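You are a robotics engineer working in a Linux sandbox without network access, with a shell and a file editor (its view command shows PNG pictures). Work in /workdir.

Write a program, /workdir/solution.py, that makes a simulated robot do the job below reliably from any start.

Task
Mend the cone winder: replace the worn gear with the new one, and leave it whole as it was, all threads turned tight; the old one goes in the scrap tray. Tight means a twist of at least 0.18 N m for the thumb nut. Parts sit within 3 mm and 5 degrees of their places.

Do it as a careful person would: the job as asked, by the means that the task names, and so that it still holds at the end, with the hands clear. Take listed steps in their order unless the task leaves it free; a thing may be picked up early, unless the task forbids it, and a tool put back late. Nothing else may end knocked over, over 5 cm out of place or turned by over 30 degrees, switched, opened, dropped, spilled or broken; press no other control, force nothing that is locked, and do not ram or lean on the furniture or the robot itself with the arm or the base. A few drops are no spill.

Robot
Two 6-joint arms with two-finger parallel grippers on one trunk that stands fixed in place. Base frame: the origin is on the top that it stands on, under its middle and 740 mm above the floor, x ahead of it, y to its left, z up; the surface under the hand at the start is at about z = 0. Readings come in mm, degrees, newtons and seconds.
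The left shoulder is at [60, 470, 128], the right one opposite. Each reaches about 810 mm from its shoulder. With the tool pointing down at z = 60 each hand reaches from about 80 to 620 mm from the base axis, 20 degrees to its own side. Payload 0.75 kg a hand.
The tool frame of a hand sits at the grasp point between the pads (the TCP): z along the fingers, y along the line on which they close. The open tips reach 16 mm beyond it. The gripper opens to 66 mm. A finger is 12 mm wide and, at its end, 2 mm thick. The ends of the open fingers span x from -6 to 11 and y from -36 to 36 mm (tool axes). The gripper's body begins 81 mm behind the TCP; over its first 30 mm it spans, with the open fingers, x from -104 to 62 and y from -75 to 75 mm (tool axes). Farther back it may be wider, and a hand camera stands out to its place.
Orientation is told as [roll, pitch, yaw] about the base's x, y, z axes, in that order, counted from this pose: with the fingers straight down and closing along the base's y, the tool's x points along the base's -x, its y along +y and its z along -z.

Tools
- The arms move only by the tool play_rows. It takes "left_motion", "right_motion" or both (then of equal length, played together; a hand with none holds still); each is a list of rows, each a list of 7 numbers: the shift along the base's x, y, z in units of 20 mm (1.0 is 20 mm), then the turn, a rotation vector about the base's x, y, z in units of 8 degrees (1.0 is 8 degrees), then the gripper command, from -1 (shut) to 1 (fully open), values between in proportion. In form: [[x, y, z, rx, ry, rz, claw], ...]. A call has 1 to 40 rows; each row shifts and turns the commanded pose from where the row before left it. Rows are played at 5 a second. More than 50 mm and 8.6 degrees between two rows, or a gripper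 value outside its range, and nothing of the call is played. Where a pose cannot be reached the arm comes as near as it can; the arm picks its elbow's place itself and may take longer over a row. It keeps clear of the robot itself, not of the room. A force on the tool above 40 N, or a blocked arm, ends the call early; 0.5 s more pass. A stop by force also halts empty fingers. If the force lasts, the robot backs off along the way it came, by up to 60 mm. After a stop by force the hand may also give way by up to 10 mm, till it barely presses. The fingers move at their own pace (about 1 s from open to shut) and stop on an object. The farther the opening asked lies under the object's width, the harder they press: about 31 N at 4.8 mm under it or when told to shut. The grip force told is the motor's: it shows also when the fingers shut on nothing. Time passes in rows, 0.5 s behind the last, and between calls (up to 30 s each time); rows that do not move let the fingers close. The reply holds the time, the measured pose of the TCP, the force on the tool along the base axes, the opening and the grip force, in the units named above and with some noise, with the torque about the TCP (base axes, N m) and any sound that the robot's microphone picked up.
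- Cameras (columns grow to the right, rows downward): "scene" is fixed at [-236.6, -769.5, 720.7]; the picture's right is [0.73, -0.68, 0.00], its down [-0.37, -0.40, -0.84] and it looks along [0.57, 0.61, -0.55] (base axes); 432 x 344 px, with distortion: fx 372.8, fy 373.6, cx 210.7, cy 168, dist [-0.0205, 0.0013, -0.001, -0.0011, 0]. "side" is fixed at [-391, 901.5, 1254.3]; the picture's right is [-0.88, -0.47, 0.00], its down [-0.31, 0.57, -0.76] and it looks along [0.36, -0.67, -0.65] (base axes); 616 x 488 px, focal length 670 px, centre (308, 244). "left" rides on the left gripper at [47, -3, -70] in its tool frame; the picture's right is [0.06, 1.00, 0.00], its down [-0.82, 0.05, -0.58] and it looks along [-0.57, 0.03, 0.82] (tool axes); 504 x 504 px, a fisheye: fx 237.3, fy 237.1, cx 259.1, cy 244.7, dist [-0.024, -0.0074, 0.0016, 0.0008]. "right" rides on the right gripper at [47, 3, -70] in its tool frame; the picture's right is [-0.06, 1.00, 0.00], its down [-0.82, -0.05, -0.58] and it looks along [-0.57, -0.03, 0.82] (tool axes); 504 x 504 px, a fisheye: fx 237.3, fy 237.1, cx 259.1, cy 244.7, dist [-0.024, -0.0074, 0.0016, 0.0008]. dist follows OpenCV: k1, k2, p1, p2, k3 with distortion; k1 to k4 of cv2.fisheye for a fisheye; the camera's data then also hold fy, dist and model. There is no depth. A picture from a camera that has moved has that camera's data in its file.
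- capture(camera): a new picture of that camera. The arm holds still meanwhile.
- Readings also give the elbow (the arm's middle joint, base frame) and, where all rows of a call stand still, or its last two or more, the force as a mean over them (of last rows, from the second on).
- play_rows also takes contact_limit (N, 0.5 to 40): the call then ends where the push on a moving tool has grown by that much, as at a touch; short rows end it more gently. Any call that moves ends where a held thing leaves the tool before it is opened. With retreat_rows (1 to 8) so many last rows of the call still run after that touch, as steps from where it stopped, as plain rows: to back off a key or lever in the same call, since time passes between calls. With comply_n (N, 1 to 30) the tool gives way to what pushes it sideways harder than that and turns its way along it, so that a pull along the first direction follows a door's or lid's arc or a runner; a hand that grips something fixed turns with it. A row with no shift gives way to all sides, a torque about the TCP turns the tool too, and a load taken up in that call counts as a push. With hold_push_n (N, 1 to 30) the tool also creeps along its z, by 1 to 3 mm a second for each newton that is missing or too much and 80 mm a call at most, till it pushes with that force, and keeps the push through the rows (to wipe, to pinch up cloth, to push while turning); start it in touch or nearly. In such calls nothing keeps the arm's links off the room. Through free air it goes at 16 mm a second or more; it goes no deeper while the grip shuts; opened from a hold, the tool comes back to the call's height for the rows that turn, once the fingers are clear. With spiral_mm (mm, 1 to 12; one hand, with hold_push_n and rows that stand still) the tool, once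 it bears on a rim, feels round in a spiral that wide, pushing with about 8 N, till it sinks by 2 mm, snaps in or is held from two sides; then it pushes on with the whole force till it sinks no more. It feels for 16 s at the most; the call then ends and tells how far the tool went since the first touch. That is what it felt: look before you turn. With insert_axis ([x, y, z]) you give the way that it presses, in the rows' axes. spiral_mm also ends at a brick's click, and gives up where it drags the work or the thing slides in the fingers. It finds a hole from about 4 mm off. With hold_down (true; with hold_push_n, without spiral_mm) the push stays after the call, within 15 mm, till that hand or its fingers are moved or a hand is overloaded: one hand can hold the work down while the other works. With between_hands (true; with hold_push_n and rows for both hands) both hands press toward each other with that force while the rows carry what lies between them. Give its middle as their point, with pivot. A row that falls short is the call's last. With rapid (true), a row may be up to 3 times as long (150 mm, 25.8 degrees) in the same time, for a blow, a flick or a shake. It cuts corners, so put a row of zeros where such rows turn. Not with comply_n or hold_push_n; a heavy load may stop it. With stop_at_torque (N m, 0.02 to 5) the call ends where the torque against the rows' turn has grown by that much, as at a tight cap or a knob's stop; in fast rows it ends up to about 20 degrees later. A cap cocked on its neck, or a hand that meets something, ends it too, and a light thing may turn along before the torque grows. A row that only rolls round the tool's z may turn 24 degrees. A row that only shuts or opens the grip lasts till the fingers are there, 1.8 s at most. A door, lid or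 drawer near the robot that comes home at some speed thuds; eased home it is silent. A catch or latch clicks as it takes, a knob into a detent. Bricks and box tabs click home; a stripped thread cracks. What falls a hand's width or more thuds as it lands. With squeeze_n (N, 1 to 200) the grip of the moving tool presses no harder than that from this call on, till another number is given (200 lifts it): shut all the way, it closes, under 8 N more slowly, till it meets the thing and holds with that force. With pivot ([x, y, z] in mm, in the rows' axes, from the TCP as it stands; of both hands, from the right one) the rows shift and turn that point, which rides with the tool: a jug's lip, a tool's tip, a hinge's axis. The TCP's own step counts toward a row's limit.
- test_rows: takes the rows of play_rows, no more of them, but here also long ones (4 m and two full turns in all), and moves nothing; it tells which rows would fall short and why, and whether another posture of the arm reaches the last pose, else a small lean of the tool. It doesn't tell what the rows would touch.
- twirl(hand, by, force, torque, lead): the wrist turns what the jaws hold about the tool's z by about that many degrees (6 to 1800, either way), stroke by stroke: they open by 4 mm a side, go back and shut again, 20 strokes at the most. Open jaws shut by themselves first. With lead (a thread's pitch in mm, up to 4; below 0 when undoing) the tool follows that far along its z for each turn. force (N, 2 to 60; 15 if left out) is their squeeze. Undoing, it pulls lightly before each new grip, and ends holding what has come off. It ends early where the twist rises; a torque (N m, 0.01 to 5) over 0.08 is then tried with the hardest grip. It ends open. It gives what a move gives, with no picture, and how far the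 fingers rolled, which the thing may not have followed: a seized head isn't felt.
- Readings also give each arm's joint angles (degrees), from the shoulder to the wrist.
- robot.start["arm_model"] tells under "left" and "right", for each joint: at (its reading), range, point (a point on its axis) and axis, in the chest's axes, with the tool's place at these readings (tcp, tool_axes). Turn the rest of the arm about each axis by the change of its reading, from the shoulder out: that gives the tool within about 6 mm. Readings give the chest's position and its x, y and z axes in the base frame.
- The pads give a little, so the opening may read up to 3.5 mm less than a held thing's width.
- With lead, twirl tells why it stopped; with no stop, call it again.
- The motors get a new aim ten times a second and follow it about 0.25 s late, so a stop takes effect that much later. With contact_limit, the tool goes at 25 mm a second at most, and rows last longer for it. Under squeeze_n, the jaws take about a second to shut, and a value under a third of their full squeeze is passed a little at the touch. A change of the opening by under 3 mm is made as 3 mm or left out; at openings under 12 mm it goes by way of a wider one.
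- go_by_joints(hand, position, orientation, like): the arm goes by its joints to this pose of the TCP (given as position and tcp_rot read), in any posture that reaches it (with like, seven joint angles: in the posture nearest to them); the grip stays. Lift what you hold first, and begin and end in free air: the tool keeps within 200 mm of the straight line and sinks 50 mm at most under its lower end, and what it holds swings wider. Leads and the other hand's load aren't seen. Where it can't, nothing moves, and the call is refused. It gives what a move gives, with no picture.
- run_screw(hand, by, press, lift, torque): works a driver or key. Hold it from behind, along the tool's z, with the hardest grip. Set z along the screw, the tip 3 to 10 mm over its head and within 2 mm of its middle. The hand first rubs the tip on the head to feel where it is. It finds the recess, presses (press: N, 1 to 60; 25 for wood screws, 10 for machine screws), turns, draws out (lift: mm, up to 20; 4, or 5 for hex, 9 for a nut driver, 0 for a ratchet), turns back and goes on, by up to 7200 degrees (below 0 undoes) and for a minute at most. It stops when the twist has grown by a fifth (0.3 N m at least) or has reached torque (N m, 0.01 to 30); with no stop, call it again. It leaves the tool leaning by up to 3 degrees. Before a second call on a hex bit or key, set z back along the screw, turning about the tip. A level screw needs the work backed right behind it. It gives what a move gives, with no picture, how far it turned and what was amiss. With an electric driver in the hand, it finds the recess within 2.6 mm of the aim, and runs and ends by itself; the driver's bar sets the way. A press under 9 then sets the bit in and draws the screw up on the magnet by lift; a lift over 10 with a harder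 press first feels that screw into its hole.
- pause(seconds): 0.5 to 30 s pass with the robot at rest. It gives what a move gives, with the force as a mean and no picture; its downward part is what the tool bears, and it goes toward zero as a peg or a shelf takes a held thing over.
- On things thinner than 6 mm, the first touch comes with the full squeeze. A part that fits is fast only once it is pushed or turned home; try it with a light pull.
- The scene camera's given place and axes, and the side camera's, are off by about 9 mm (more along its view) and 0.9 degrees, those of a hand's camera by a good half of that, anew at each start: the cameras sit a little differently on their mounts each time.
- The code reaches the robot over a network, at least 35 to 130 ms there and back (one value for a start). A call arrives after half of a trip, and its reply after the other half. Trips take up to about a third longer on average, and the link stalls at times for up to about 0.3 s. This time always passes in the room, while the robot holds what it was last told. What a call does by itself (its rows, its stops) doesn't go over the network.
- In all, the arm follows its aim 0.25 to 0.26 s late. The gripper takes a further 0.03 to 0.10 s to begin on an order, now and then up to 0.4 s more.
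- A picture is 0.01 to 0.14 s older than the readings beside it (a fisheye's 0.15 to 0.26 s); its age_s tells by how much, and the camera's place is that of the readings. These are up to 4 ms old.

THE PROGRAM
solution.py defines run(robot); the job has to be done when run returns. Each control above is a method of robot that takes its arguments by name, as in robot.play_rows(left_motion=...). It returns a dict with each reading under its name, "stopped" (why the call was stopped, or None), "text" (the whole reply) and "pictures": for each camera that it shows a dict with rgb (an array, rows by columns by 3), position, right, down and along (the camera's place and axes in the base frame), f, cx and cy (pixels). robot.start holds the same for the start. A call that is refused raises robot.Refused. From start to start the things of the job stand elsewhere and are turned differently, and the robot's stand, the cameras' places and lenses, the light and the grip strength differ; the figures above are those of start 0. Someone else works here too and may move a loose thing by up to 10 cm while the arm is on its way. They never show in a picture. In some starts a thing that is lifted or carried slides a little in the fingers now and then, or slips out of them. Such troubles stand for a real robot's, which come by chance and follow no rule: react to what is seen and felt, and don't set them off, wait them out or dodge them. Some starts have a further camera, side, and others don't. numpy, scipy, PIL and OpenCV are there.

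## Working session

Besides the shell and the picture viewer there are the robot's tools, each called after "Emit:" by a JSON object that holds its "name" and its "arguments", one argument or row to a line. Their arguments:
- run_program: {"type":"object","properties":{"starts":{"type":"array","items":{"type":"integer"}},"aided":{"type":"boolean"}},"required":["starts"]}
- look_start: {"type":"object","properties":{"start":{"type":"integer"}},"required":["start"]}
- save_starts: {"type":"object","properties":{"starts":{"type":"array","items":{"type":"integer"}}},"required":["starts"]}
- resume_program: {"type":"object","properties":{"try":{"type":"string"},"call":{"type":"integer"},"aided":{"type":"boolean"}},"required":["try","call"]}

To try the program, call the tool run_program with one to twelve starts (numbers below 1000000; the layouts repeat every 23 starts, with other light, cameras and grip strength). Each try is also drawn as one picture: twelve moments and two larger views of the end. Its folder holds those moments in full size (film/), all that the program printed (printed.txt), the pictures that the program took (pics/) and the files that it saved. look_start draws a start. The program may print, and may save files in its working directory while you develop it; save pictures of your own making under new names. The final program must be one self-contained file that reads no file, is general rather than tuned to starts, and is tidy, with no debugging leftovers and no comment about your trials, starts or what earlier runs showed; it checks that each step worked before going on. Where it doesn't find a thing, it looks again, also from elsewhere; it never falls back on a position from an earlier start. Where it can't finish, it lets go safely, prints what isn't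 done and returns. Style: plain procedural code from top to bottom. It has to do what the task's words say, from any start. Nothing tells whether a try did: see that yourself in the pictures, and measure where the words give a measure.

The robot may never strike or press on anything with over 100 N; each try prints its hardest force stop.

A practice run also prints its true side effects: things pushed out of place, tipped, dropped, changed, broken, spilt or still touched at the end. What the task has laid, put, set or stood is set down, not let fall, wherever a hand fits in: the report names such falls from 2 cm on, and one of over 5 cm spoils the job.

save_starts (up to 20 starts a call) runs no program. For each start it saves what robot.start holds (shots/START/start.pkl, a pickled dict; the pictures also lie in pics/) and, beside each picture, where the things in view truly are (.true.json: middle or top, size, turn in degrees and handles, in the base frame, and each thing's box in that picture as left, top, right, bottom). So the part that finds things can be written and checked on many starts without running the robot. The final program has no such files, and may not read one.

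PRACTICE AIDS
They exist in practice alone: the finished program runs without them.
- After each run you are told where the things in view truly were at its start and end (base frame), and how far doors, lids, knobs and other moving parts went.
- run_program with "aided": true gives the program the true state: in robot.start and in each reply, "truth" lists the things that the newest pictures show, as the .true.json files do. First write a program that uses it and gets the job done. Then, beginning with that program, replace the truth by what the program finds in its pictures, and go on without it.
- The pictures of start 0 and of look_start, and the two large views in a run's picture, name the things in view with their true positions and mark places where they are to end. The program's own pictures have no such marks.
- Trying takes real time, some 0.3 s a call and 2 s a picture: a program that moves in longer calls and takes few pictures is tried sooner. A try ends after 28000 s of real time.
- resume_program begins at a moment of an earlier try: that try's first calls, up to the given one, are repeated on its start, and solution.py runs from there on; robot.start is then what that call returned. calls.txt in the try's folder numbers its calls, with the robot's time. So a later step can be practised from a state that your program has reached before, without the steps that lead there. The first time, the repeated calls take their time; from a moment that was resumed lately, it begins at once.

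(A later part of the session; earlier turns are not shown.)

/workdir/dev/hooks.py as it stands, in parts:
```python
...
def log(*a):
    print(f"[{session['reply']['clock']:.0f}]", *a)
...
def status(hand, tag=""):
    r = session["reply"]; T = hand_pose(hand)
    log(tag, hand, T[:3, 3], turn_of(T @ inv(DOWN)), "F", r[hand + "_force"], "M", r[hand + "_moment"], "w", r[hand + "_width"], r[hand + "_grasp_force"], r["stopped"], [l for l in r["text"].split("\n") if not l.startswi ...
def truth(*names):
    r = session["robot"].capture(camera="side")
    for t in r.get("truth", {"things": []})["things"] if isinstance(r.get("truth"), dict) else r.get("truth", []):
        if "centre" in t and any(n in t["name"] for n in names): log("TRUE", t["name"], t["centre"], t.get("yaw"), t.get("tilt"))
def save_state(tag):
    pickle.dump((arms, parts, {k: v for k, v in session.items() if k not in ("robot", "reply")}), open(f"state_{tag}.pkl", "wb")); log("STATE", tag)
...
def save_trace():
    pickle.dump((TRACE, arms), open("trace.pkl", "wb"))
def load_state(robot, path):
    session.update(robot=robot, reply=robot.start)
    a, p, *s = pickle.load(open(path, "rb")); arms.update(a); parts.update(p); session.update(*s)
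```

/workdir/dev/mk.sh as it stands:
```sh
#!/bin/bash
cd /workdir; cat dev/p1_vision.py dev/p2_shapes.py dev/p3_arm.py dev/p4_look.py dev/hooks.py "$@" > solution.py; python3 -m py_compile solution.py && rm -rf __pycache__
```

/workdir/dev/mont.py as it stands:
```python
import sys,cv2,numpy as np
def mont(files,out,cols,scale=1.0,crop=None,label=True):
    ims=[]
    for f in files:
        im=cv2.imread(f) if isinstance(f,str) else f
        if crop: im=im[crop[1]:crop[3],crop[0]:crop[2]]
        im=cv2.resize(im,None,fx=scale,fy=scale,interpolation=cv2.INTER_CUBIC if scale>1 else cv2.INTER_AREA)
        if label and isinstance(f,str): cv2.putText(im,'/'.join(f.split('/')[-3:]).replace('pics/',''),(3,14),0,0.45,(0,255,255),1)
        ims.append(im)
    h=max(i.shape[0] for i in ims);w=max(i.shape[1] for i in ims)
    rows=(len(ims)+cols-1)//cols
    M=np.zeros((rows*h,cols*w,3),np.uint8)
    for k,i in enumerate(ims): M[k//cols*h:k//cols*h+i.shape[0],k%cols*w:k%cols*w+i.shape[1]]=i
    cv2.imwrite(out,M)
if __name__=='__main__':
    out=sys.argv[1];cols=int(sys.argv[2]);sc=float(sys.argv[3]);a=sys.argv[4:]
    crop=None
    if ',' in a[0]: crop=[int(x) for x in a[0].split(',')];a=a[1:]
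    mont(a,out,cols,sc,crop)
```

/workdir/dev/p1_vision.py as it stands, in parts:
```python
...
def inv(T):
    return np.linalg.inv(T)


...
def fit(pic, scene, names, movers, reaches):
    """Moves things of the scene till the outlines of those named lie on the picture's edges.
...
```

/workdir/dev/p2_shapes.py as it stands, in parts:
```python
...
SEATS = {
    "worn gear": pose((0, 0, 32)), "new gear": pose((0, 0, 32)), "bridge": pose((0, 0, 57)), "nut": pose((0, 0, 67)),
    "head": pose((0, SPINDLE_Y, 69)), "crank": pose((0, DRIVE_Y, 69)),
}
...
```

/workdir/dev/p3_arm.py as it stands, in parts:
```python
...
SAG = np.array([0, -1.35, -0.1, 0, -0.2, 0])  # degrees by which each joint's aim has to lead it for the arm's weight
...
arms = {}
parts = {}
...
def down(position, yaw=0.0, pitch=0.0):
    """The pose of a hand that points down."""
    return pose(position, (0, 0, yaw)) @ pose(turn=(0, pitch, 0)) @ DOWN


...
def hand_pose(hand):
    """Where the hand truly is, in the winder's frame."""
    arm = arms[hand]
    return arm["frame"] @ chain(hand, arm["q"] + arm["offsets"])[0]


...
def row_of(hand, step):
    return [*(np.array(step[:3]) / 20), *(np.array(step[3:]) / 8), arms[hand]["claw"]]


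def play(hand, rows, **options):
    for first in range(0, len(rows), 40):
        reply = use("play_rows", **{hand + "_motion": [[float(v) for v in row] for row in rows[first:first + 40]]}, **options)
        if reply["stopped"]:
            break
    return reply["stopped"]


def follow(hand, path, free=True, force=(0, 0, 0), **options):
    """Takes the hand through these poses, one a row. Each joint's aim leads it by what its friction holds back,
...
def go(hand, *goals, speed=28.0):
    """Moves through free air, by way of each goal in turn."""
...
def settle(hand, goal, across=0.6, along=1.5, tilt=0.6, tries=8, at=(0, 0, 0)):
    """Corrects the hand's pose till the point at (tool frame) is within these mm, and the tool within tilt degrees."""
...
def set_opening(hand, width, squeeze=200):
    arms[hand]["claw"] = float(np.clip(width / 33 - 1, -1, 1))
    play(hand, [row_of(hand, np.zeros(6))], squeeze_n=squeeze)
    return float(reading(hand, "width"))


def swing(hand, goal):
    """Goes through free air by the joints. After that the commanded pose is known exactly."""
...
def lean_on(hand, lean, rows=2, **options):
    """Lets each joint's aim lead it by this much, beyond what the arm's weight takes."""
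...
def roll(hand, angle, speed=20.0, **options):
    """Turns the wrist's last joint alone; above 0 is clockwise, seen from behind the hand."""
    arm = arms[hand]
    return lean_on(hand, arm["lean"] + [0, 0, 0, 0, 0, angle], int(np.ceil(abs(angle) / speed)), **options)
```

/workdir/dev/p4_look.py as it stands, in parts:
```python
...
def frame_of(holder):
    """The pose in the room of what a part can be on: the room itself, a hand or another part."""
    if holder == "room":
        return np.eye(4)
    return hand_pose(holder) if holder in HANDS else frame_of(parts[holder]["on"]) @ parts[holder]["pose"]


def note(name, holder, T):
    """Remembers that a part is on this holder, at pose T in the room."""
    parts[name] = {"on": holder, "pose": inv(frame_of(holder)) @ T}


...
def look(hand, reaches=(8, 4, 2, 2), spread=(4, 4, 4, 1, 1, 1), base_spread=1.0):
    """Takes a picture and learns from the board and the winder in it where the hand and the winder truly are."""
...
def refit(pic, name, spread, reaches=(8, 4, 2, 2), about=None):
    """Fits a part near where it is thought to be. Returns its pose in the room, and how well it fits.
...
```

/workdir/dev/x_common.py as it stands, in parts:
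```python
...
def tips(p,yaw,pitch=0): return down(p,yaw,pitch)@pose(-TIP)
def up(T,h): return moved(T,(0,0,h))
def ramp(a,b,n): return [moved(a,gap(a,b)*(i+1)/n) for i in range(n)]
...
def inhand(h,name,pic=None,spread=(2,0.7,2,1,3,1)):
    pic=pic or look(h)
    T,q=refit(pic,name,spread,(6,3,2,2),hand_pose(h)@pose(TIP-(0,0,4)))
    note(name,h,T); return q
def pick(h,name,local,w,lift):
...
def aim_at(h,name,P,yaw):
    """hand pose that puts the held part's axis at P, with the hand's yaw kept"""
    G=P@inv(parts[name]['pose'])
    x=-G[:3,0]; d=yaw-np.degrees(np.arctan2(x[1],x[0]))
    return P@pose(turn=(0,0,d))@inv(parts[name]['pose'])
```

```bash
cd /workdir; cut -c1-230 runs/019_start0/printed.txt | grep -v "winder base" | head -64; cd runs/019_start0/pics; ls *_right.png | tr '\n' ' '; python3 ../../../dev/mont.py /workdir/v/a.png 4 0.95 $(ls *_right.png | sed -n '3p;5p;6p;8p;9p;11p;14p;16p')
```

```text
[309] look right {'board': (147, 1.0), 'base': (255, 0.94)} [-0.31  0.68 -0.49 -0.11 -0.21 -0.02] [  1.36  -3.9  130.67] [-0.15 -0.02 -0.  ]
[311] look right {'board': (121, 1.0), 'base': (217, 0.89)} [-0.4   0.26 -0.26 -0.02 -0.1  -0.02] [ 0.23 -5.01 83.83] [-0.47  0.02  0.03]
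[311] refit worn gear 105 0.59 [-0.43  0.1  31.98] [ 0.04  0.   57.3 ] [ 0.04  0.08 -0.02 -0.    0.04 -5.66]
[320] shut right [ 0.03 -4.03 59.48] [ -0.    -0.22 -84.9 ] F [0.0, 0.7, 1.1] M [-0.06, 0.07, -0.02] w 20.9 31.0 None []
[320] look right {'board': (47, 0.98), 'base': (160, 0.88)} [-0.2  -0.29  0.06  0.08 -0.03 -0.04] [ 0.53 -4.15 59.34] [-0.48  0.01 -0.02]
[320] refit worn gear 71 0.5 [-0.17  0.21 32.12] [-0.23 -0.14 57.3 ] [-0.04  0.53  0.2   0.01 -0.15 -5.72]
[322] lift right [-0.09 -3.98 63.3 ] [ -0.14  -0.27 -84.97] F [-0.7, -1.6, -2.8] M [0.08, 0.01, 0.02] w 20.9 30.7 None []
[323] lift right [-0.15 -3.98 74.61] [ -0.07  -0.06 -84.8 ] F [-1.8, -1.7, -3.0] M [0.03, 0.0, 0.01] w 20.9 31.1 None []
[325] lift right [-0.14 -3.92 89.3 ] [ -0.14  -0.13 -85.04] F [-3.4, -3.0, -4.1] M [0.02, 0.05, 0.02] w 20.9 31.5 None []
[326] lift right [  0.87  -4.19 119.98] [  0.86  -0.02 -85.08] F [0.0, -1.5, -4.0] M [0.09, -0.01, 0.0] w 20.9 31.1 None []
[326] TRUE worn gear [256.0, 10.0, 105.0] -85.0 1
[326] look right {'board': (78, 1.0), 'base': (182, 0.93)} [ 0.49  0.08  0.27 -0.08  0.06  0.05] [  0.76  -4.59 120.21] [-0.37  0.01 -0.08]
[326] refit worn gear 134 0.62 [ 0.92  0.46 93.32] [-0.41 -0.56 57.3 ] [ 0.04  0.08  0.08 -0.1   0.09 -0.02]
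[331] look right {'board': (93, 0.99), 'base': (0, 0.0)} [-0.25 -0.83 -0.79 -0.02  0.07 -0.11] [  22.03 -348.39  100.79] [-0.37  0.01 -0.08]
[331] refit tray 92 0.79 [  15.27 -350.3    11.  ] [-0.  -0.  57.3] [ 0.27 -0.3  -0.    0.   -0.   -0.02]
[331] refit worn gear 146 0.66 [  18.14 -346.49   72.86] [-0.96 -0.8  57.29] [-0.11  0.11  0.13  0.12  0.33 -0.01]
[335] put right [  20.73 -352.37   42.58] [  0.    -0.36 -29.95] F [-2.1, -2.2, 15.6] M [-0.14, 0.3, 0.06] w 20.9 30.7 None []
[337] TRUE worn gear [272.0, -340.0, 27.0] -29.0 0
[339] look right {'board': (122, 0.99), 'base': (0, 0.0)} [ 0.01 -0.43 -0.25  0.04  0.02 -0.01] [  21.36 -351.15  134.7 ] [-0.37  0.01 -0.08]
[343] look right {'board': (68, 0.94), 'base': (56, 0.64)} [-0.12  1.32  0.7  -0.07  0.12  0.04] [ -44.23 -187.83  103.23] [-0.57 -0.1  -0.11]
[343] refit new gear 268 0.95 [ -46.96 -181.76   11.33] [ 0.05  0.06 57.3 ] [ 0.04  0.24  0.33 -0.06  0.05  3.14]
[346] look right {'board': (35, 0.69), 'base': (59, 0.89)} [-0.24 -0.18  0.1   0.08 -0.03 -0.04] [ -47.2  -185.27   62.25] [-0.56 -0.09 -0.12]
[346] refit new gear 237 0.94 [ -47.27 -181.36   11.76] [ 0.15  0.08 57.3 ] [-0.31  0.4   0.43 -0.07  0.15  3.12]
[352] shut right [ -46.82 -183.2    39.75] [  0.6    0.14 -59.93] F [-1.3, -0.4, 0.4] M [-0.01, -0.02, 0.01] w 20.0 31.3 None []
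[352] look right {'board': (30, 0.94), 'base': (53, 0.9)} [-0.01  0.23 -0.24 -0.09  0.    0.04] [ -46.65 -183.3    39.55] [-0.56 -0.11 -0.12]
[352] refit new gear 200 0.94 [ -47.82 -181.17   11.74] [ 0.1  -0.03 57.3 ] [-0.69  0.09  0.41  0.09  0.07  2.94]
[354] lift right [ -46.09 -182.17   49.65] [  0.75   0.06 -59.91] F [-0.5, -2.0, -2.5] M [0.11, -0.04, -0.02] w 20.0 31.2 None []
[355] lift right [ -46.85 -181.68   68.96] [  0.75   0.03 -59.97] F [0.3, -0.3, -2.9] M [0.07, -0.02, 0.0] w 20.0 30.9 None []
[355] TRUE new gear [208.0, -170.0, 53.0] -121.0 0
[355] look right {'board': (40, 0.91), 'base': (63, 0.79)} [ 0.15 -0.39  0.53  0.03  0.06  0.04] [ -46.5  -181.42   69.46] [-0.55 -0.09 -0.13]
[355] refit new gear 205 0.97 [ -47.47 -179.77   42.44] [ 0.03 -0.28 57.3 ] [-0.03  0.02  0.02  0.02  0.07 -0.07]
[358] look right {'board': (62, 0.95), 'base': (81, 0.81)} [ 0.4  -0.04  0.31 -0.03  0.06  0.15] [ -46.62 -182.87  119.93] [-0.26 -0.11 -0.03]
[358] refit new gear 197 0.94 [ -47.36 -180.96   92.72] [ 0.12  0.   57.3 ] [-0.01  0.    0.05 -0.09  0.04 -0.05]
[361] look right {'board': (73, 1.0), 'base': (204, 0.98)} [-0.06  0.39 -0.54 -0.02 -0.29 -0.13] [ -3.39  -1.49 114.45] [-0.35 -0.09  0.03]
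[361] refit new gear 195 0.92 [-3.57  0.92 86.45] [-0.17  0.49 57.3 ] [ 0.01 -0.    0.07 -0.07 -0.01 -0.03]
[368] look right {'board': (69, 1.0), 'base': (195, 0.95)} [ 0.01 -0.22 -0.06  0.01 -0.03  0.02] [ -0.86  -3.34 107.52] [-0.42 -0.03  0.04]
[368] refit new gear 195 0.93 [-1.13 -1.35 79.97] [ 0.22 -0.05 57.3 ] [ 0.   -0.01 -0.05  0.12 -0.02 -0.13]
[368] TRUE new gear [254.0, 8.0, 92.0] -146.0 0
[372] look right {'board': (70, 1.0), 'base': (198, 0.96)} [-0.36 -0.01  0.21 -0.02 -0.02  0.05] [ -0.08  -2.43 107.94] [-0.36  0.03  0.03]
[372] refit new gear 196 0.93 [-0.62 -0.35 80.63] [-0.    0.21 57.3 ] [ 0.01  0.01 -0.01 -0.   -0.02 -0.02]
[372] TRUE new gear [255.0, 9.0, 92.0] -146.0 0
[372] STATE gearover
[374] in 44 right [ -0.79  -0.91 104.03] [  0.8   -0.14 -85.24] F [1.6, 1.9, 5.0] M [-0.08, 0.03, 0.03] w 20.0 31.4 None []
[374] TRUE new gear [255.0, 10.0, 87.0] -147.0 0
[376] in 40 right [-0.54 -2.09 98.04] [  0.72  -0.07 -85.23] F [2.0, 4.3, 0.7] M [-0.08, 0.02, -0.01] w 20.0 30.7 None []
[376] TRUE new gear [255.0, 9.0, 82.0] -147.0 0
[377] in 30 right [-0.4  -1.91 88.53] [  0.71  -0.09 -84.6 ] F [-1.2, 1.3, 1.5] M [-0.07, 0.03, -0.01] w 20.0 31.2 None []
[377] TRUE new gear [255.0, 10.0, 72.0] -146.0 0
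[379] in 20 right [-0.06 -1.94 78.74] [  0.79   0.   -84.77] F [-0.7, 2.2, 1.7] M [-0.08, 0.04, 0.03] w 20.0 31.1 None []
[379] TRUE new gear [255.0, 10.0, 63.0] -146.0 0
[380] in 10 right [-0.25 -1.93 68.68] [  1.04  -0.34 -85.13] F [-0.3, 3.4, 1.1] M [-0.1, 0.06, 0.08] w 20.0 30.6 None []
[380] TRUE new gear [255.0, 10.0, 52.0] -147.0 1
[382] in 5 right [-0.41 -2.04 60.29] [  0.5   -0.44 -85.13] F [0.3, 1.4, 1.0] M [0.04, 0.01, 0.01] w 20.0 31.3 None []
[382] TRUE new gear [255.0, 10.0, 44.0] -147.0 0
[383] in 0 right [-0.19 -1.97 59.87] [  0.41  -0.22 -85.14] F [-0.5, 1.7, 1.5] M [-0.04, -0.06, -0.01] w 20.0 30.8 None []
[383] TRUE new gear [255.0, 10.0, 44.0] -147.0 0
[385] in -2 right [-0.1  -1.66 59.89] [  1.17   0.12 -85.  ] F [1.4, 3.6, 4.7] M [-0.2, 0.1, -0.01] w 19.9 30.8 None []
[385] TRUE new gear [255.0, 10.0, 44.0] -147.0 0
[385] look right {'board': (48, 1.0), 'base': (160, 0.85)} [-0.16  0.1   0.05  0.12 -0.03 -0.08] [ 0.16 -1.84 59.75] [-0.39  0.01  0.  ]
[385] refit new gear 114 0.86 [-0.11  0.59 32.45] [-0.08 -0.44 57.3 ] [-0.01 -0.22  0.12 -0.31  0.1  -0.93]
[389] TRUE drive gear [255.0, 82.0, 58.0] -92.0 0
[389] TRUE spindle gear [255.0, -40.0, 58.0] -90.0 0
[389] TRUE new gear [255.0, 10.0, 44.0] -147.0 0
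[389] TRUE worn gear [272.0, -340.0, 27.0] -29.0 0
272_right.png 277_right.png 279_right.png 287_right.png 294_right.png 296_right.png 303_right.png 307_right.png 309_right.png 315_right.png 319_right.png 321_right.png 323_right.png 333_right.png 338_right.png 357_right.png 362_right.png 
```

View /workdir/v/a.png

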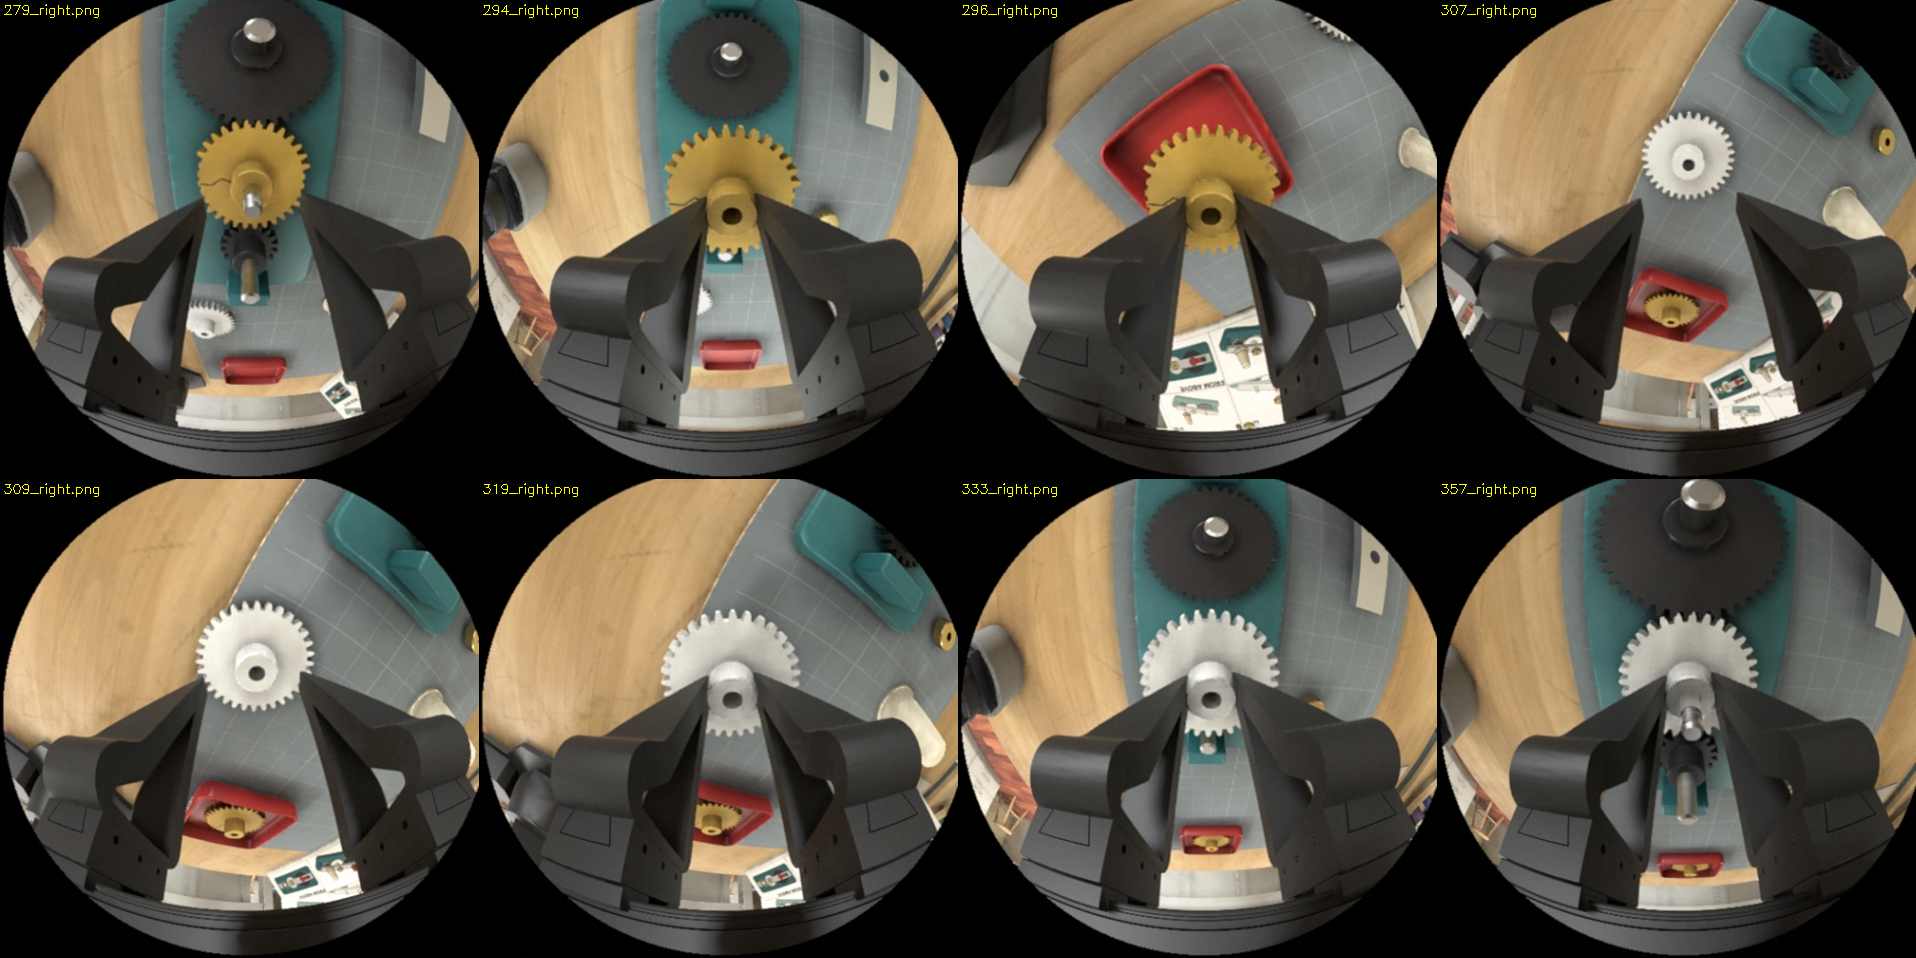

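```bash
cd /workdir; tail -2 runs/019_start0/calls.txt
cat > dev/e12.py <<'E'
def run(robot):
    load_state(robot,'/workdir/runs/019_start0/state_gearin.pkl')
    go('right',down((20,-220,170),0))
    h='left'; n='bridge'
    S=frame_of('base')@SEATS[n]
    G=hand_pose(h); go(h,up(G,75)); inhand(h,n,spread=(2,.7,2,1,2,1))
    go(h,up(S,45)@inv(parts[n]['pose'])); inhand(h,n)
    for i in range(2):
        S=frame_of('base')@SEATS[n]
        go(h,up(S,33)@inv(parts[n]['pose']),speed=6)
        settle(h,up(S,31)@inv(parts[n]['pose']),0.4,1,0.3,at=parts[n]['pose'][:3,3]); inhand(h,n); truth(n)
    save_state('bridgeover')
    for dz in (26,22,18,10,3,-2):
        S=frame_of('base')@SEATS[n]
        follow(h,ramp(hand_pose(h),up(S,dz)@inv(parts[n]['pose']),4),free=False); status(h,f'in {dz}'); truth(n,'base')
    inhand(h,n); lean_on(h,np.zeros(6)); set_opening(h,50); note(n,'base',frame_of(n)); truth(n)
    go(h,up(hand_pose(h),70)); p=look(h); refit(p,n,(1,1,5,1,1,1))
    go(h,down((20,230,200),60))
    save_state('bridgein')
    h='right'; n='nut'
    swing(h,down((100,-60,130),-60))
    pick(h,n,tips((0,0,4),-60),46,(10,30))
    go(h,up(hand_pose(h),50)); inhand(h,n)
    S=frame_of('base')@SEATS[n]
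    go(h,aim_at(h,n,up(S,30),100)); inhand(h,n)
    for i in range(2):
        S=frame_of('base')@SEATS[n]
        settle(h,aim_at(h,n,up(S,15),100),0.4,1,0.5,at=parts[n]['pose'][:3,3]); inhand(h,n); truth(n)
    save_state('nutover')
    for dz in (10,7,5,3):
        S=frame_of('base')@SEATS[n]
        follow(h,ramp(hand_pose(h),aim_at(h,n,up(S,dz),100),4),free=False); status(h,f'in {dz}'); truth(n,'base')
    inhand(h,n)
    save_state('nuton'); save_trace()
E
dev/mk.sh dev/x_common.py dev/e12.py
```

```text
318 390.5 s play_rows
319 391.0 s capture
```

Emit:
{"name": "resume_program", "arguments": {
  "try": "019_start0",
  "call": 319,
  "aided": true
}}

```text
start 0: the program ran to its end; ended at 464 s after 69 calls; force stops 0; side effects: winder nut is still touched; picture: runs/020_start0/film.png
truly, at the start (base frame, mm): drive gear middle [255.0, 82.0, 58.0], turned -90.0 degrees; spindle gear middle [255.0, -40.0, 58.0], turned -90.0 degrees; new gear middle [208.0, -172.0, 23.0], turned -121.0 degrees; bridge plate middle [255.0, 30.0, 62.0], turned -90.0 degrees; thumb nut middle [255.0, 10.0, 75.0], turned -90.0 degrees; winding head middle [255.0, -40.0, 104.0], turned -90.0 degrees; winder crank middle [255.0, 99.0, 96.0], turned -90.0 degrees; worn gear middle [255.0, 10.0, 44.0], turned -84.0 degrees; scrap tray top [270.0, -340.0, 15.0], turned -90.0 degrees; cone winder base middle [255.0, 30.0, 44.0], turned -90.0 degrees; cone winder project board middle [320.0, -70.0, 6.0], turned -90.0 degrees; scrap tray middle [270.0, -340.0, 22.0], turned -90.0 degrees; cone winder leaflet middle [574.0, -405.0, 133.0], turned -90.0 degrees; paper tape roll middle [650.0, 220.0, 8.0], turned -90.0 degrees; blue t-shirt middle [422.0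, 421.0, 34.0], its own corners (two of the hem, then the upper outer ends) [[422.0, 352.0, 2.0], [422.0, 409.0, 1.0], [516.0, 450.0, 1.0], [340.0, 362.0, 5.0]], the middle of its top edge [427.0, 512.0, 2.0], 21% lying open; ribbon reel middle [640.0, 315.0, 11.0], turned -20.0 degrees
truly, at the end (base frame, mm): drive gear middle [255.0, 82.0, 58.0], turned -93.0 degrees; spindle gear middle [255.0, -40.0, 58.0], turned -90.0 degrees; new gear middle [255.0, 10.0, 44.0], turned -147.0 degrees; bridge plate middle [255.0, 30.0, 62.0], turned -90.0 degrees; thumb nut middle [257.0, 13.0, 86.0], turned 24.0 degrees; winding head middle [363.0, -138.0, 46.0], turned -91.0 degrees; winder crank middle [244.0, 240.0, 33.0], turned -89.0 degrees; worn gear middle [272.0, -340.0, 27.0], turned -29.0 degrees; scrap tray top [270.0, -340.0, 15.0], turned -90.0 degrees; cone winder base middle [255.0, 30.0, 44.0], turned -90.0 degrees; cone winder project board middle [320.0, -70.0, 6.0], turned -90.0 degrees; blue t-shirt middle [422.0, 421.0, 34.0], its own corners (two of the hem, then the upper outer ends) [[422.0, 352.0, 2.0], [422.0, 409.0, 1.0], [516.0, 450.0, 1.0], [340.0, 362.0, 5.0]], the middle of its top edge [427.0, 512.0, 2.0], 21% lying open; scrap tray middle [270.0, -340.0, 22.0], turned -90.0 degrees; ribbon reel middle [640.0, 315.0, 11.0], turned -20.0 degrees; paper tape roll middle [650.0, 220.0, 8.0], turned -90.0 degrees; yarn cake middle [630.0, 430.0, 30.0], turned -70.0 degrees
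42] look right {'board': (88, 0.98), 'base': (60, 0.76)} [-0.7  -0.06  0.26  0.01 -0.04  0.03] [102.92 -65.31  60.47] [-0.72 -0.47 -0.2 ]
[442] refit nut 25 0.64 [ 99.85 -62.06  42.12] [ 0.22  0.09 57.3 ] [ 0.13  0.    0.03 -0.01  0.01 -0.  ]
[444] look right {'board': (124, 1.0), 'base': (74, 0.51)} [ 0.02 -0.52  0.23  0.16  0.16  0.09] [101.83 -66.37 111.55] [-0.62 -0.44 -0.1 ]
[444] refit nut 24 0.62 [ 99.58 -63.47  93.08] [ 0.4  -0.12 57.3 ] [ 0.15  0.06 -0.1   0.03  0.03 -0.  ]
[452] look right {'board': (113, 0.98), 'base': (149, 0.83)} [-1.87 -1.2  -0.85  0.15 -0.45 -0.07] [ -1.07   3.55 119.68] [-0.26 -0.38 -0.12]
[452] refit nut 24 0.65 [ -1.94  -1.47 100.19] [-0.9  -0.68 57.29] [-0.14 -0.09  0.11  0.05  0.   -0.  ]
[454] look right {'board': (103, 0.97), 'base': (133, 0.75)} [-0.05 -0.48 -0.39  0.07 -0.05 -0.04] [ -0.84   3.9  100.91] [-0.35 -0.34 -0.13]
[454] refit nut 20 0.56 [-0.11 -0.68 81.94] [-0.12  0.19 57.3 ] [ 0.03 -0.01  0.01 -0.04  0.    0.  ]
[454] TRUE thumb nut [255.0, 11.0, 90.0] 24.0 0
[456] look right {'board': (101, 0.96), 'base': (137, 0.77)} [-0.28  0.16  0.17  0.01 -0.02  0.01] [ -0.97   4.17 100.38] [-0.35 -0.36 -0.13]
[456] refit nut 21 0.57 [-0.6   0.41 81.9 ] [ 0.   -0.01 57.3 ] [-0.09  0.09 -0.04 -0.1  -0.02 -0.  ]
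[456] TRUE thumb nut [255.0, 12.0, 90.0] 24.0 0
[456] STATE nutover
[458] in 10 right [  0.29   5.34 100.12] [ 0.33 -0.22 99.98] F [2.8, 5.4, -0.4] M [-0.15, -0.03, 0.0] w 25.4 30.6 None []
[458] TRUE thumb nut [257.0, 13.0, 89.0] 24.0 1
[458] TRUE cone winder base [255.0, 30.0, 44.0] -90.0 0
[460] in 7 right [ 0.11  4.94 96.85] [  0.34  -0.38 100.  ] F [1.7, 3.2, 12.4] M [-0.2, 0.02, 0.02] w 25.4 30.8 None []
[460] TRUE thumb nut [257.0, 12.0, 86.0] 24.0 1
[460] TRUE cone winder base [255.0, 30.0, 44.0] -90.0 0
[461] in 5 right [-0.    4.97 96.78] [  0.26  -1.2  100.03] F [2.9, 6.8, 14.4] M [-0.06, 0.03, 0.01] w 25.4 30.9 None []
[461] TRUE thumb nut [256.0, 12.0, 86.0] 24.0 1
[461] TRUE cone winder base [255.0, 30.0, 44.0] -90.0 0
[463] in 3 right [-0.01  5.36 96.6 ] [  0.06  -0.73 100.02] F [-3.4, -8.2, 11.9] M [-0.1, -0.01, 0.04] w 25.4 30.9 None []
[463] TRUE thumb nut [257.0, 13.0, 86.0] 24.0 1
[463] TRUE cone winder base [255.0, 30.0, 44.0] -90.0 0
[463] look right {'board': (100, 0.96), 'base': (130, 0.75)} [ 0.26 -0.33 -0.26  0.05  0.01 -0.05] [-0.23  5.59 96.57] [-0.4  -0.33 -0.1 ]
[463] refit nut 19 0.54 [ 0.92  1.65 77.57] [-0.66 -0.68 57.29] [ 0.03  0.06 -0.05 -0.07 -0.   -0.  ]
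[463] STATE nuton
```

```bash
cd /workdir; cut -c1-200 runs/020_start0/printed.txt | grep -v "winder base .255.0, 30.0, 44.0. -90" | head -48; cd runs/020_start0/pics; ls *_right.png *_left.png | tr '\n' ' '; python3 ../../../dev/mont.py /workdir/v/a.png 4 0.95 $(ls *_left.png | sed -n '2p;4p;5p;6p') $(ls *_right.png | sed -n '2p;4p;8p;9p')
```

```text
[397] look left {'board': (61, 1.0), 'base': (72, 0.78)} [-0.38  0.56 -0.24 -0.06 -0.13 -0.08] [120.74 166.27 118.27] [-0.18  0.02 -0.02]
[397] refit bridge 163 0.59 [120.48 141.18 100.22] [-0.2  -0.02 57.3 ] [ 0.3   1.53 -0.3  -0.16  0.03  0.1 ]
[400] look left {'board': (86, 1.0), 'base': (156, 0.99)} [-0.2  -1.4   0.74  0.09  0.12  0.03] [ -1.67  25.67 118.13] [-0.41  0.05 -0.05]
[400] refit bridge 226 0.83 [ -2.32  -1.32 101.02] [ 0.5  -0.19 57.3 ] [ 0.03  0.    0.03  0.01  0.01 -0.02]
[403] look left {'board': (81, 1.0), 'base': (140, 0.93)} [-0.26  0.68 -0.2  -0.07 -0.01  0.02] [ -0.31  25.76 106.08] [-0.5  -0.14 -0.04]
[403] refit bridge 233 0.85 [-0.59  0.76 88.13] [-0.14 -0.03 57.3 ] [-0.   -0.03  0.01  0.01  0.01  0.  ]
[403] TRUE bridge plate [255.0, 30.0, 93.0] -90.0 0
[407] look left {'board': (81, 1.0), 'base': (134, 0.89)} [-0.24  0.28 -0.09 -0.01 -0.02  0.01] [ -0.23  24.83 107.12] [-0.6  -0.28 -0.01]
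[407] refit bridge 238 0.86 [-0.57 -0.51 89.25] [-0.16 -0.08 57.3 ] [ 0.    0.04 -0.   -0.02 -0.02 -0.01]
[407] TRUE bridge plate [255.0, 29.0, 94.0] -90.0 0
[407] STATE bridgeover
[410] in 26 left [ -0.41  26.23 101.01] [ 0.27  0.18 90.04] F [0.1, -0.5, 0.3] M [0.11, 0.05, 0.02] w 29.4 30.9 None []
[410] TRUE bridge plate [255.0, 30.0, 88.0] -90.0 0
[411] in 22 left [-0.09 25.15 96.01] [ 0.28  0.19 89.98] F [-0.2, -0.4, 1.0] M [0.11, 0.05, 0.0] w 29.4 31.1 None []
[411] TRUE bridge plate [256.0, 28.0, 84.0] -90.0 0
[413] in 18 left [ 0.17 24.74 94.5 ] [ 0.12  0.19 89.95] F [-0.3, 1.3, 12.9] M [-0.01, 0.08, -0.06] w 29.4 30.7 None []
[413] TRUE bridge plate [256.0, 28.0, 83.0] -90.0 0
[414] in 10 left [-0.03 24.91 93.42] [-0.69  0.5  90.06] F [-1.4, 3.8, 16.1] M [-0.08, 0.09, -0.01] w 29.4 30.7 None []
[414] TRUE bridge plate [256.0, 28.0, 82.0] -90.0 3
[416] in 3 left [-0.16 24.27 91.64] [-1.11  0.41 90.23] F [-3.3, 9.4, 25.1] M [0.04, 0.13, 0.03] w 29.5 31.2 None []
[416] TRUE bridge plate [256.0, 28.0, 81.0] -90.0 4
[418] in -2 left [-1.2  25.47 65.75] [ 0.71  0.26 89.9 ] F [-2.2, 0.8, 17.5] M [0.2, 0.18, -0.06] w 29.6 30.8 None []
[418] TRUE bridge plate [255.0, 31.0, 62.0] -90.0 0
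[418] look left {'board': (70, 0.92), 'base': (116, 0.87)} [ 0.98 -0.77  0.67  0.02  0.09  0.04] [-1.57 25.13 65.81] [-0.39 -0.31  0.02]
[418] refit bridge 36 0.19 [-0.6  -1.16 49.09] [ 0.45 -0.96 57.29] [ 0.32  0.08  0.41  0.85  0.03 -0.39]
[421] TRUE bridge plate [255.0, 30.0, 62.0] -90.0 0
[422] look left {'board': (138, 0.99), 'base': (217, 0.92)} [-0.87 -0.21 -0.49  0.03 -0.02 -0.02] [  0.57  23.42 138.8 ] [-0.29 -0.41 -0.13]
[422] refit bridge 174 0.8 [-0.89 -2.23 57.03] [ 0.27 -0.66 57.3 ] [-0.73  0.02  7.83  0.04 -0.13  0.38]
[426] STATE bridgein
[430] look right {'board': (140, 1.0), 'base': (75, 0.55)} [ 1.7  -0.25 -0.18  0.04  0.41 -0.15] [ 99.42 -64.21 101.  ] [-0.7  -0.43 -0.18]
[430] refit nut 30 0.75 [100.14 -61.9   11.03] [ 0.02  0.01 57.3 ] [ 0.14 -1.9   0.03 -0.01  0.02 -0.  ]
[432] look right {'board': (97, 0.98), 'base': (62, 0.78)} [ 0.21  0.02 -0.47 -0.07 -0.01 -0.04] [102.21 -63.46  56.3 ] [-0.75 -0.44 -0.21]
[432] refit nut 34 0.85 [100.36 -61.84  11.08] [ 0.02  0.01 57.3 ] [ 0.22  0.07  0.05 -0.01  0.02  0.  ]
[438] shut right [102.88 -65.15  29.56] [  0.28   0.1  -60.12] F [-0.1, 1.3, 1.0] M [-0.02, 0.05, -0.02] w 25.4 31.2 None []
[438] look right {'board': (72, 0.83), 'base': (40, 0.73)} [ 0.43  0.53  0.06 -0.    0.05  0.06] [103.06 -65.25  29.33] [-0.8  -0.47 -0.27]
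[438] refit nut 26 0.68 [101.04 -61.39  10.74] [ 0.05 -0.01 57.3 ] [ 0.09  0.01 -0.17 -0.03 -0.01 -0.  ]
[440] lift right [101.64 -66.33  31.51] [ -0.62   0.3  -60.09] F [-0.9, -1.5, -3.0] M [0.05, -0.1, 0.0] w 25.4 31.0 None []
[442] lift right [102.9  -65.12  60.51] [  0.07   0.23 -60.15] F [-0.6, -0.8, -1.9] M [0.07, -0.06, 0.01] w 25.4 31.3 None []
[442] TRUE thumb nut [354.0, -52.0, 50.0] -137.0 0
[442] look right {'board': (88, 0.98), 'base': (60, 0.76)} [-0.7  -0.06  0.26  0.01 -0.04  0.03] [102.92 -65.31  60.47] [-0.72 -0.47 -0.2 ]
[442] refit nut 25 0.64 [ 99.85 -62.06  42.12] [ 0.22  0.09 57.3 ] [ 0.13  0.    0.03 -0.01  0.01 -0.  ]
[444] look right {'board': (124, 1.0), 'base': (74, 0.51)} [ 0.02 -0.52  0.23  0.16  0.16  0.09] [101.83 -66.37 111.55] [-0.62 -0.44 -0.1 ]
[444] refit nut 24 0.62 [ 99.58 -63.47  93.08] [ 0.4  -0.12 57.3 ] [ 0.15  0.06 -0.1   0.03  0.03 -0.  ]
[452] look right {'board': (113, 0.98), 'base': (149, 0.83)} [-1.87 -1.2  -0.85  0.15 -0.45 -0.07] [ -1.07   3.55 119.68] [-0.26 -0.38 -0.12]
[452] refit nut 24 0.65 [ -1.94  -1.47 100.19] [-0.9  -0.68 57.29] [-0.14 -0.09  0.11  0.05  0.   -0.  ]
[454] look right {'board': (103, 0.97), 'base': (133, 0.75)} [-0.05 -0.48 -0.39  0.07 -0.05 -0.04] [ -0.84   3.9  100.91] [-0.35 -0.34 -0.13]
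[454] refit nut 20 0.56 [-0.11 -0.68 81.94] [-0.12  0.19 57.3 ] [ 0.03 -0.01  0.01 -0.04  0.    0.  ]
[454] TRUE thumb nut [255.0, 11.0, 90.0] 24.0 0
364_right.png 367_left.png 369_left.png 372_left.png 378_left.png 393_left.png 398_left.png 403_right.png 405_right.png 412_right.png 416_right.png 418_right.png 420_right.png 422_right.png 425_right.png 436_right.png 
```

View /workdir/v/a.png

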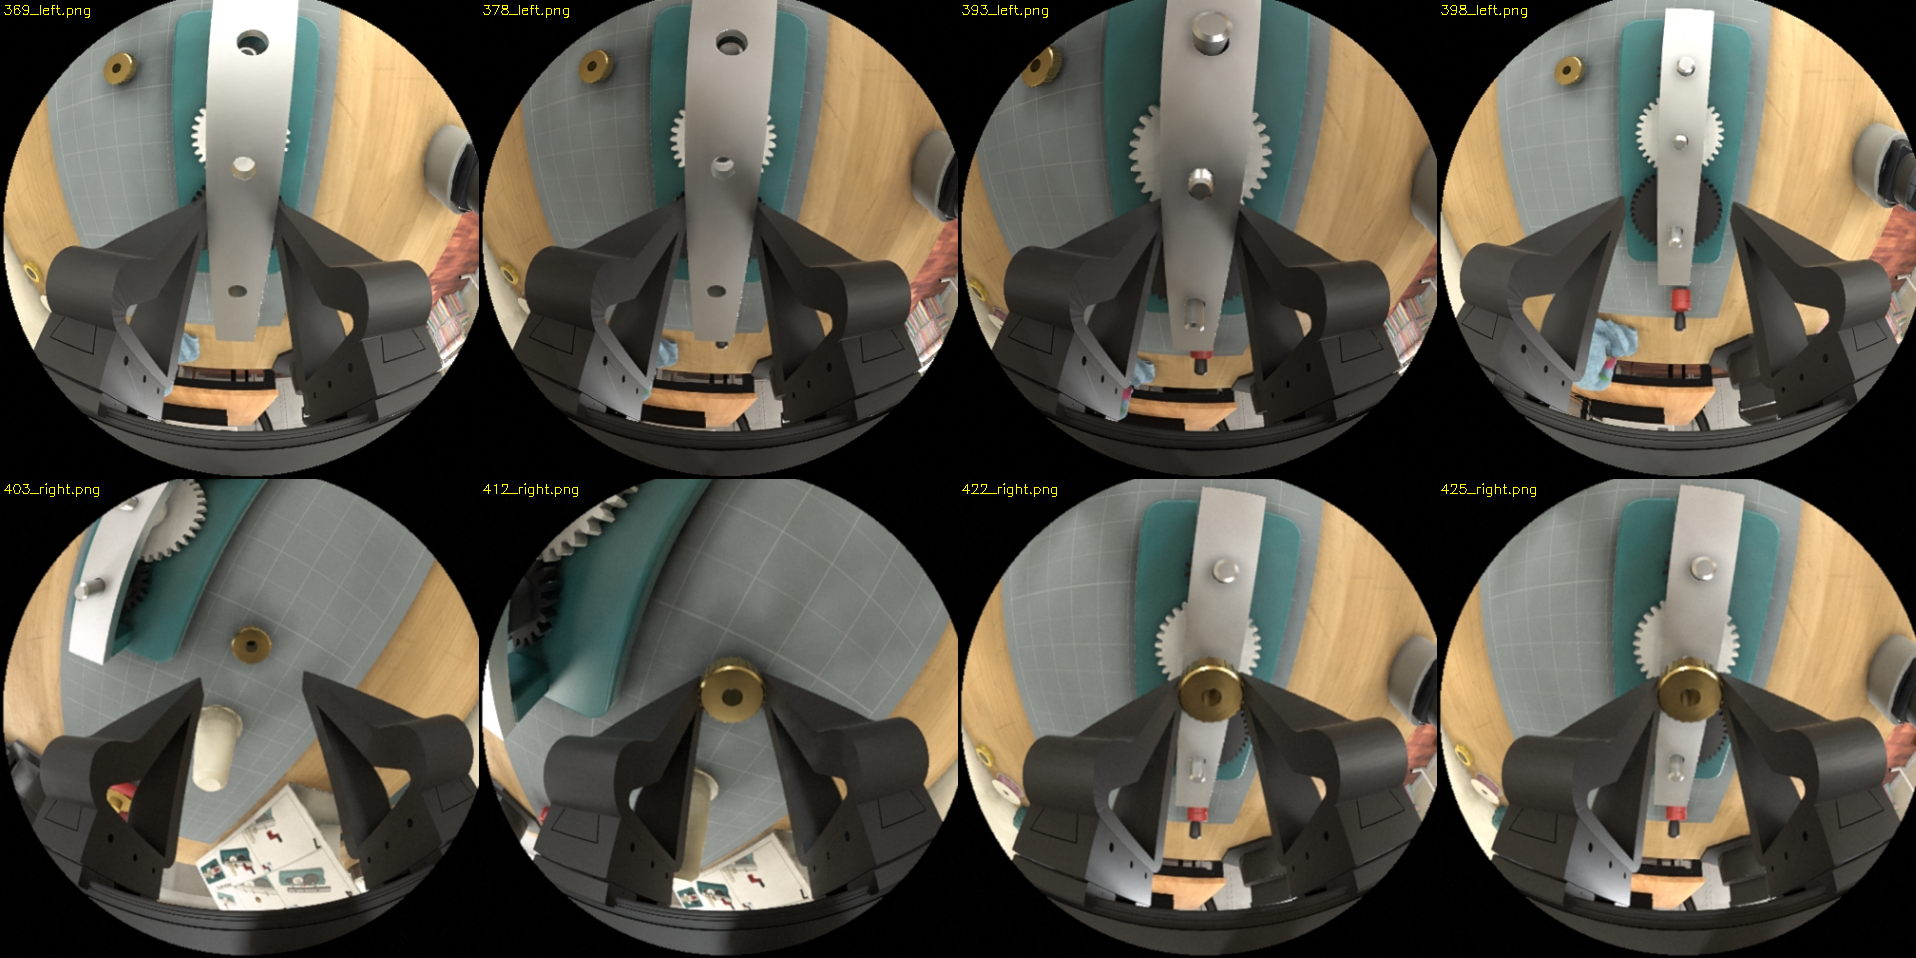

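```bash
cd /workdir; tail -1 runs/020_start0/calls.txt; cat >> dev/x_common.py <<'E'
def resync(h):
    arm=arms[h]; sag=arm['aim']-arm['q']-arm['lean']; arm['aim'],arm['lean']=arm['q'],-SAG
def spiral(h,push=5,mm=4,n=3):
    play(h,[row_of(h,np.zeros(6))]*n,hold_push_n=push,spiral_mm=mm); resync(h); status(h,'spiral')
E
cat > dev/e13.py <<'E'
def run(robot):
    load_state(robot,'/workdir/runs/020_start0/state_nuton.pkl')
    h='right'; n='nut'
    lean_on(h,np.zeros(6)); status(h,'eased'); truth(n)
    spiral(h); truth(n,'base'); inhand(h,n)
    play(h,[row_of(h,np.zeros(6))]*3); status(h,'still')
    lean_on(h,np.zeros(6)); status(h,'eased'); truth(n)
    lean_on(h,np.array([0,.8,0,0,0,0])); status(h,'lean')
    for k in range(3):
        roll(h,60); status(h,'rolled'); truth(n)
    roll(h,20); status(h,'rolled'); truth(n); log(arms[h]['q'])
    save_state('nutin'); save_trace()
E
dev/mk.sh dev/x_common.py dev/e13.py
```

```text
388 463.6 s capture
```

Emit:
{"name": "resume_program", "arguments": {
  "try": "020_start0",
  "call": 388,
  "aided": true
}}

```text
start 0: the program ran to its end; ended at 486 s after 17 calls; force stops 0; side effects: winder nut is still touched; picture: runs/021_start0/film.png
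truly, at the start (base frame, mm): drive gear middle [255.0, 82.0, 58.0], turned -90.0 degrees; spindle gear middle [255.0, -40.0, 58.0], turned -90.0 degrees; new gear middle [208.0, -172.0, 23.0], turned -121.0 degrees; bridge plate middle [255.0, 30.0, 62.0], turned -90.0 degrees; thumb nut middle [255.0, 10.0, 75.0], turned -90.0 degrees; winding head middle [255.0, -40.0, 104.0], turned -90.0 degrees; winder crank middle [255.0, 99.0, 96.0], turned -90.0 degrees; worn gear middle [255.0, 10.0, 44.0], turned -84.0 degrees; scrap tray top [270.0, -340.0, 15.0], turned -90.0 degrees; cone winder base middle [255.0, 30.0, 44.0], turned -90.0 degrees; cone winder project board middle [320.0, -70.0, 6.0], turned -90.0 degrees; scrap tray middle [270.0, -340.0, 22.0], turned -90.0 degrees; cone winder leaflet middle [574.0, -405.0, 133.0], turned -90.0 degrees; paper tape roll middle [650.0, 220.0, 8.0], turned -90.0 degrees; blue t-shirt middle [422.0, 421.0, 34.0], its own corners (two of the hem, then the upper outer ends) [[422.0, 352.0, 2.0], [422.0, 409.0, 1.0], [516.0, 450.0, 1.0], [340.0, 362.0, 5.0]], the middle of its top edge [427.0, 512.0, 2.0], 21% lying open; ribbon reel middle [640.0, 315.0, 11.0], turned -20.0 degrees
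truly, at the end (base frame, mm): drive gear middle [255.0, 82.0, 58.0], turned -93.0 degrees; spindle gear middle [255.0, -40.0, 58.0], turned -90.0 degrees; new gear middle [255.0, 10.0, 44.0], turned -147.0 degrees; bridge plate middle [255.0, 30.0, 62.0], turned -90.0 degrees; thumb nut middle [259.0, 35.0, 83.0], turned -176.0 degrees; winding head middle [363.0, -138.0, 46.0], turned -91.0 degrees; winder crank middle [244.0, 240.0, 33.0], turned -89.0 degrees; worn gear middle [272.0, -340.0, 27.0], turned -29.0 degrees; scrap tray top [270.0, -340.0, 15.0], turned -90.0 degrees; cone winder base middle [255.0, 30.0, 44.0], turned -90.0 degrees; cone winder project board middle [320.0, -70.0, 6.0], turned -90.0 degrees; blue t-shirt middle [422.0, 421.0, 34.0], its own corners (two of the hem, then the upper outer ends) [[422.0, 352.0, 2.0], [422.0, 409.0, 1.0], [516.0, 450.0, 1.0], [340.0, 362.0, 5.0]], the middle of its top edge [427.0, 512.0, 2.0], 21% lying open; scrap tray middle [270.0, -340.0, 22.0], turned -90.0 degrees; ribbon reel middle [640.0, 315.0, 11.0], turned -20.0 degrees; paper tape roll middle [650.0, 220.0, 8.0], turned -90.0 degrees; yarn cake middle [630.0, 430.0, 30.0], turned -70.0 degrees
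[465] eased right [ 0.54  5.53 96.65] [ 0.19 -0.84 99.87] F [0.8, 1.3, -0.7] M [-0.07, 0.05, -0.01] w 25.4 30.8 None []
[465] TRUE thumb nut [257.0, 14.0, 86.0] 24.0 1
[476] spiral right [ 2.8  15.62 86.54] [ 1.32 -3.74 99.92] F [0.9, 3.4, 2.1] M [-0.16, 0.02, 0.0] w 25.4 31.2 stopped in row 3 (right hand): it sank and bears again, or is held from two sides; the commanded pose is now the measured one ['the right tool went since the first touch: [1.5, 7.8, -9.7]', 'stopped in row 3 (right hand): it sank and bears again, or is held from two sides; the commanded pose is now the measured one']
[476] TRUE thumb nut [259.0, 24.0, 77.0] 23.0 19
[476] TRUE cone winder base [255.0, 30.0, 44.0] -90.0 0
[476] look right {'board': (89, 0.94), 'base': (126, 0.88)} [ 0.21  1.13  0.51 -0.1   0.08  0.07] [ 2.74 15.92 86.43] [-0.2  -0.53 -0.08]
[476] refit nut 17 0.52 [ 4.19 13.76 67.79] [-1.4  -3.27 57.19] [ 0.09 -0.53 -0.29 -0.01 -0.01  0.  ]
[478] still right [ 3.01 16.75 87.07] [ 1.4  -3.66 99.99] F [0.8, 1.7, 1.1] M [-0.04, 0.02, 0.0] w 25.4 30.8 None []
[480] eased right [ 3.21 16.76 87.96] [ 1.31 -3.59 99.98] F [-0.1, 0.0, -1.8] M [-0.05, 0.07, -0.02] w 25.4 30.7 None []
[480] TRUE thumb nut [259.0, 24.0, 78.0] 23.0 19
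[481] lean right [ 3.7  17.07 87.98] [  1.17  -3.76 100.08] F [-0.2, -1.6, -1.7] M [0.11, 0.01, 0.04] w 25.4 31.1 None []
[482] rolled right [ 3.83 16.25 93.01] [ 1.63 -2.98 40.6 ] F [-2.4, -5.2, -1.5] M [0.11, 0.02, 0.03] w 25.4 30.7 None []
[482] TRUE thumb nut [256.0, 24.0, 82.0] -36.0 19
[483] rolled right [ 4.09 17.47 96.97] [  1.75  -2.02 -19.22] F [-1.3, -6.4, -1.0] M [0.05, -0.07, -0.01] w 25.4 30.9 None []
[483] TRUE thumb nut [256.0, 30.0, 87.0] -96.0 20
[485] rolled right [ 2.34 18.29 97.1 ] [  1.26   0.2  -79.08] F [-3.1, -7.3, -1.6] M [0.07, -0.05, 0.01] w 25.4 31.1 None []
[485] TRUE thumb nut [257.0, 33.0, 84.0] -156.0 22
[486] rolled right [ 2.97 19.35 96.6 ] [  1.2    1.32 -99.39] F [1.6, 3.3, 0.4] M [-0.11, -0.03, -0.02] w 25.4 30.7 None []
[486] TRUE thumb nut [259.0, 35.0, 83.0] -176.0 23
[486] [ 66.76  39.25  55.18   1.94  86.49 166.79]
[486] STATE nutin
```

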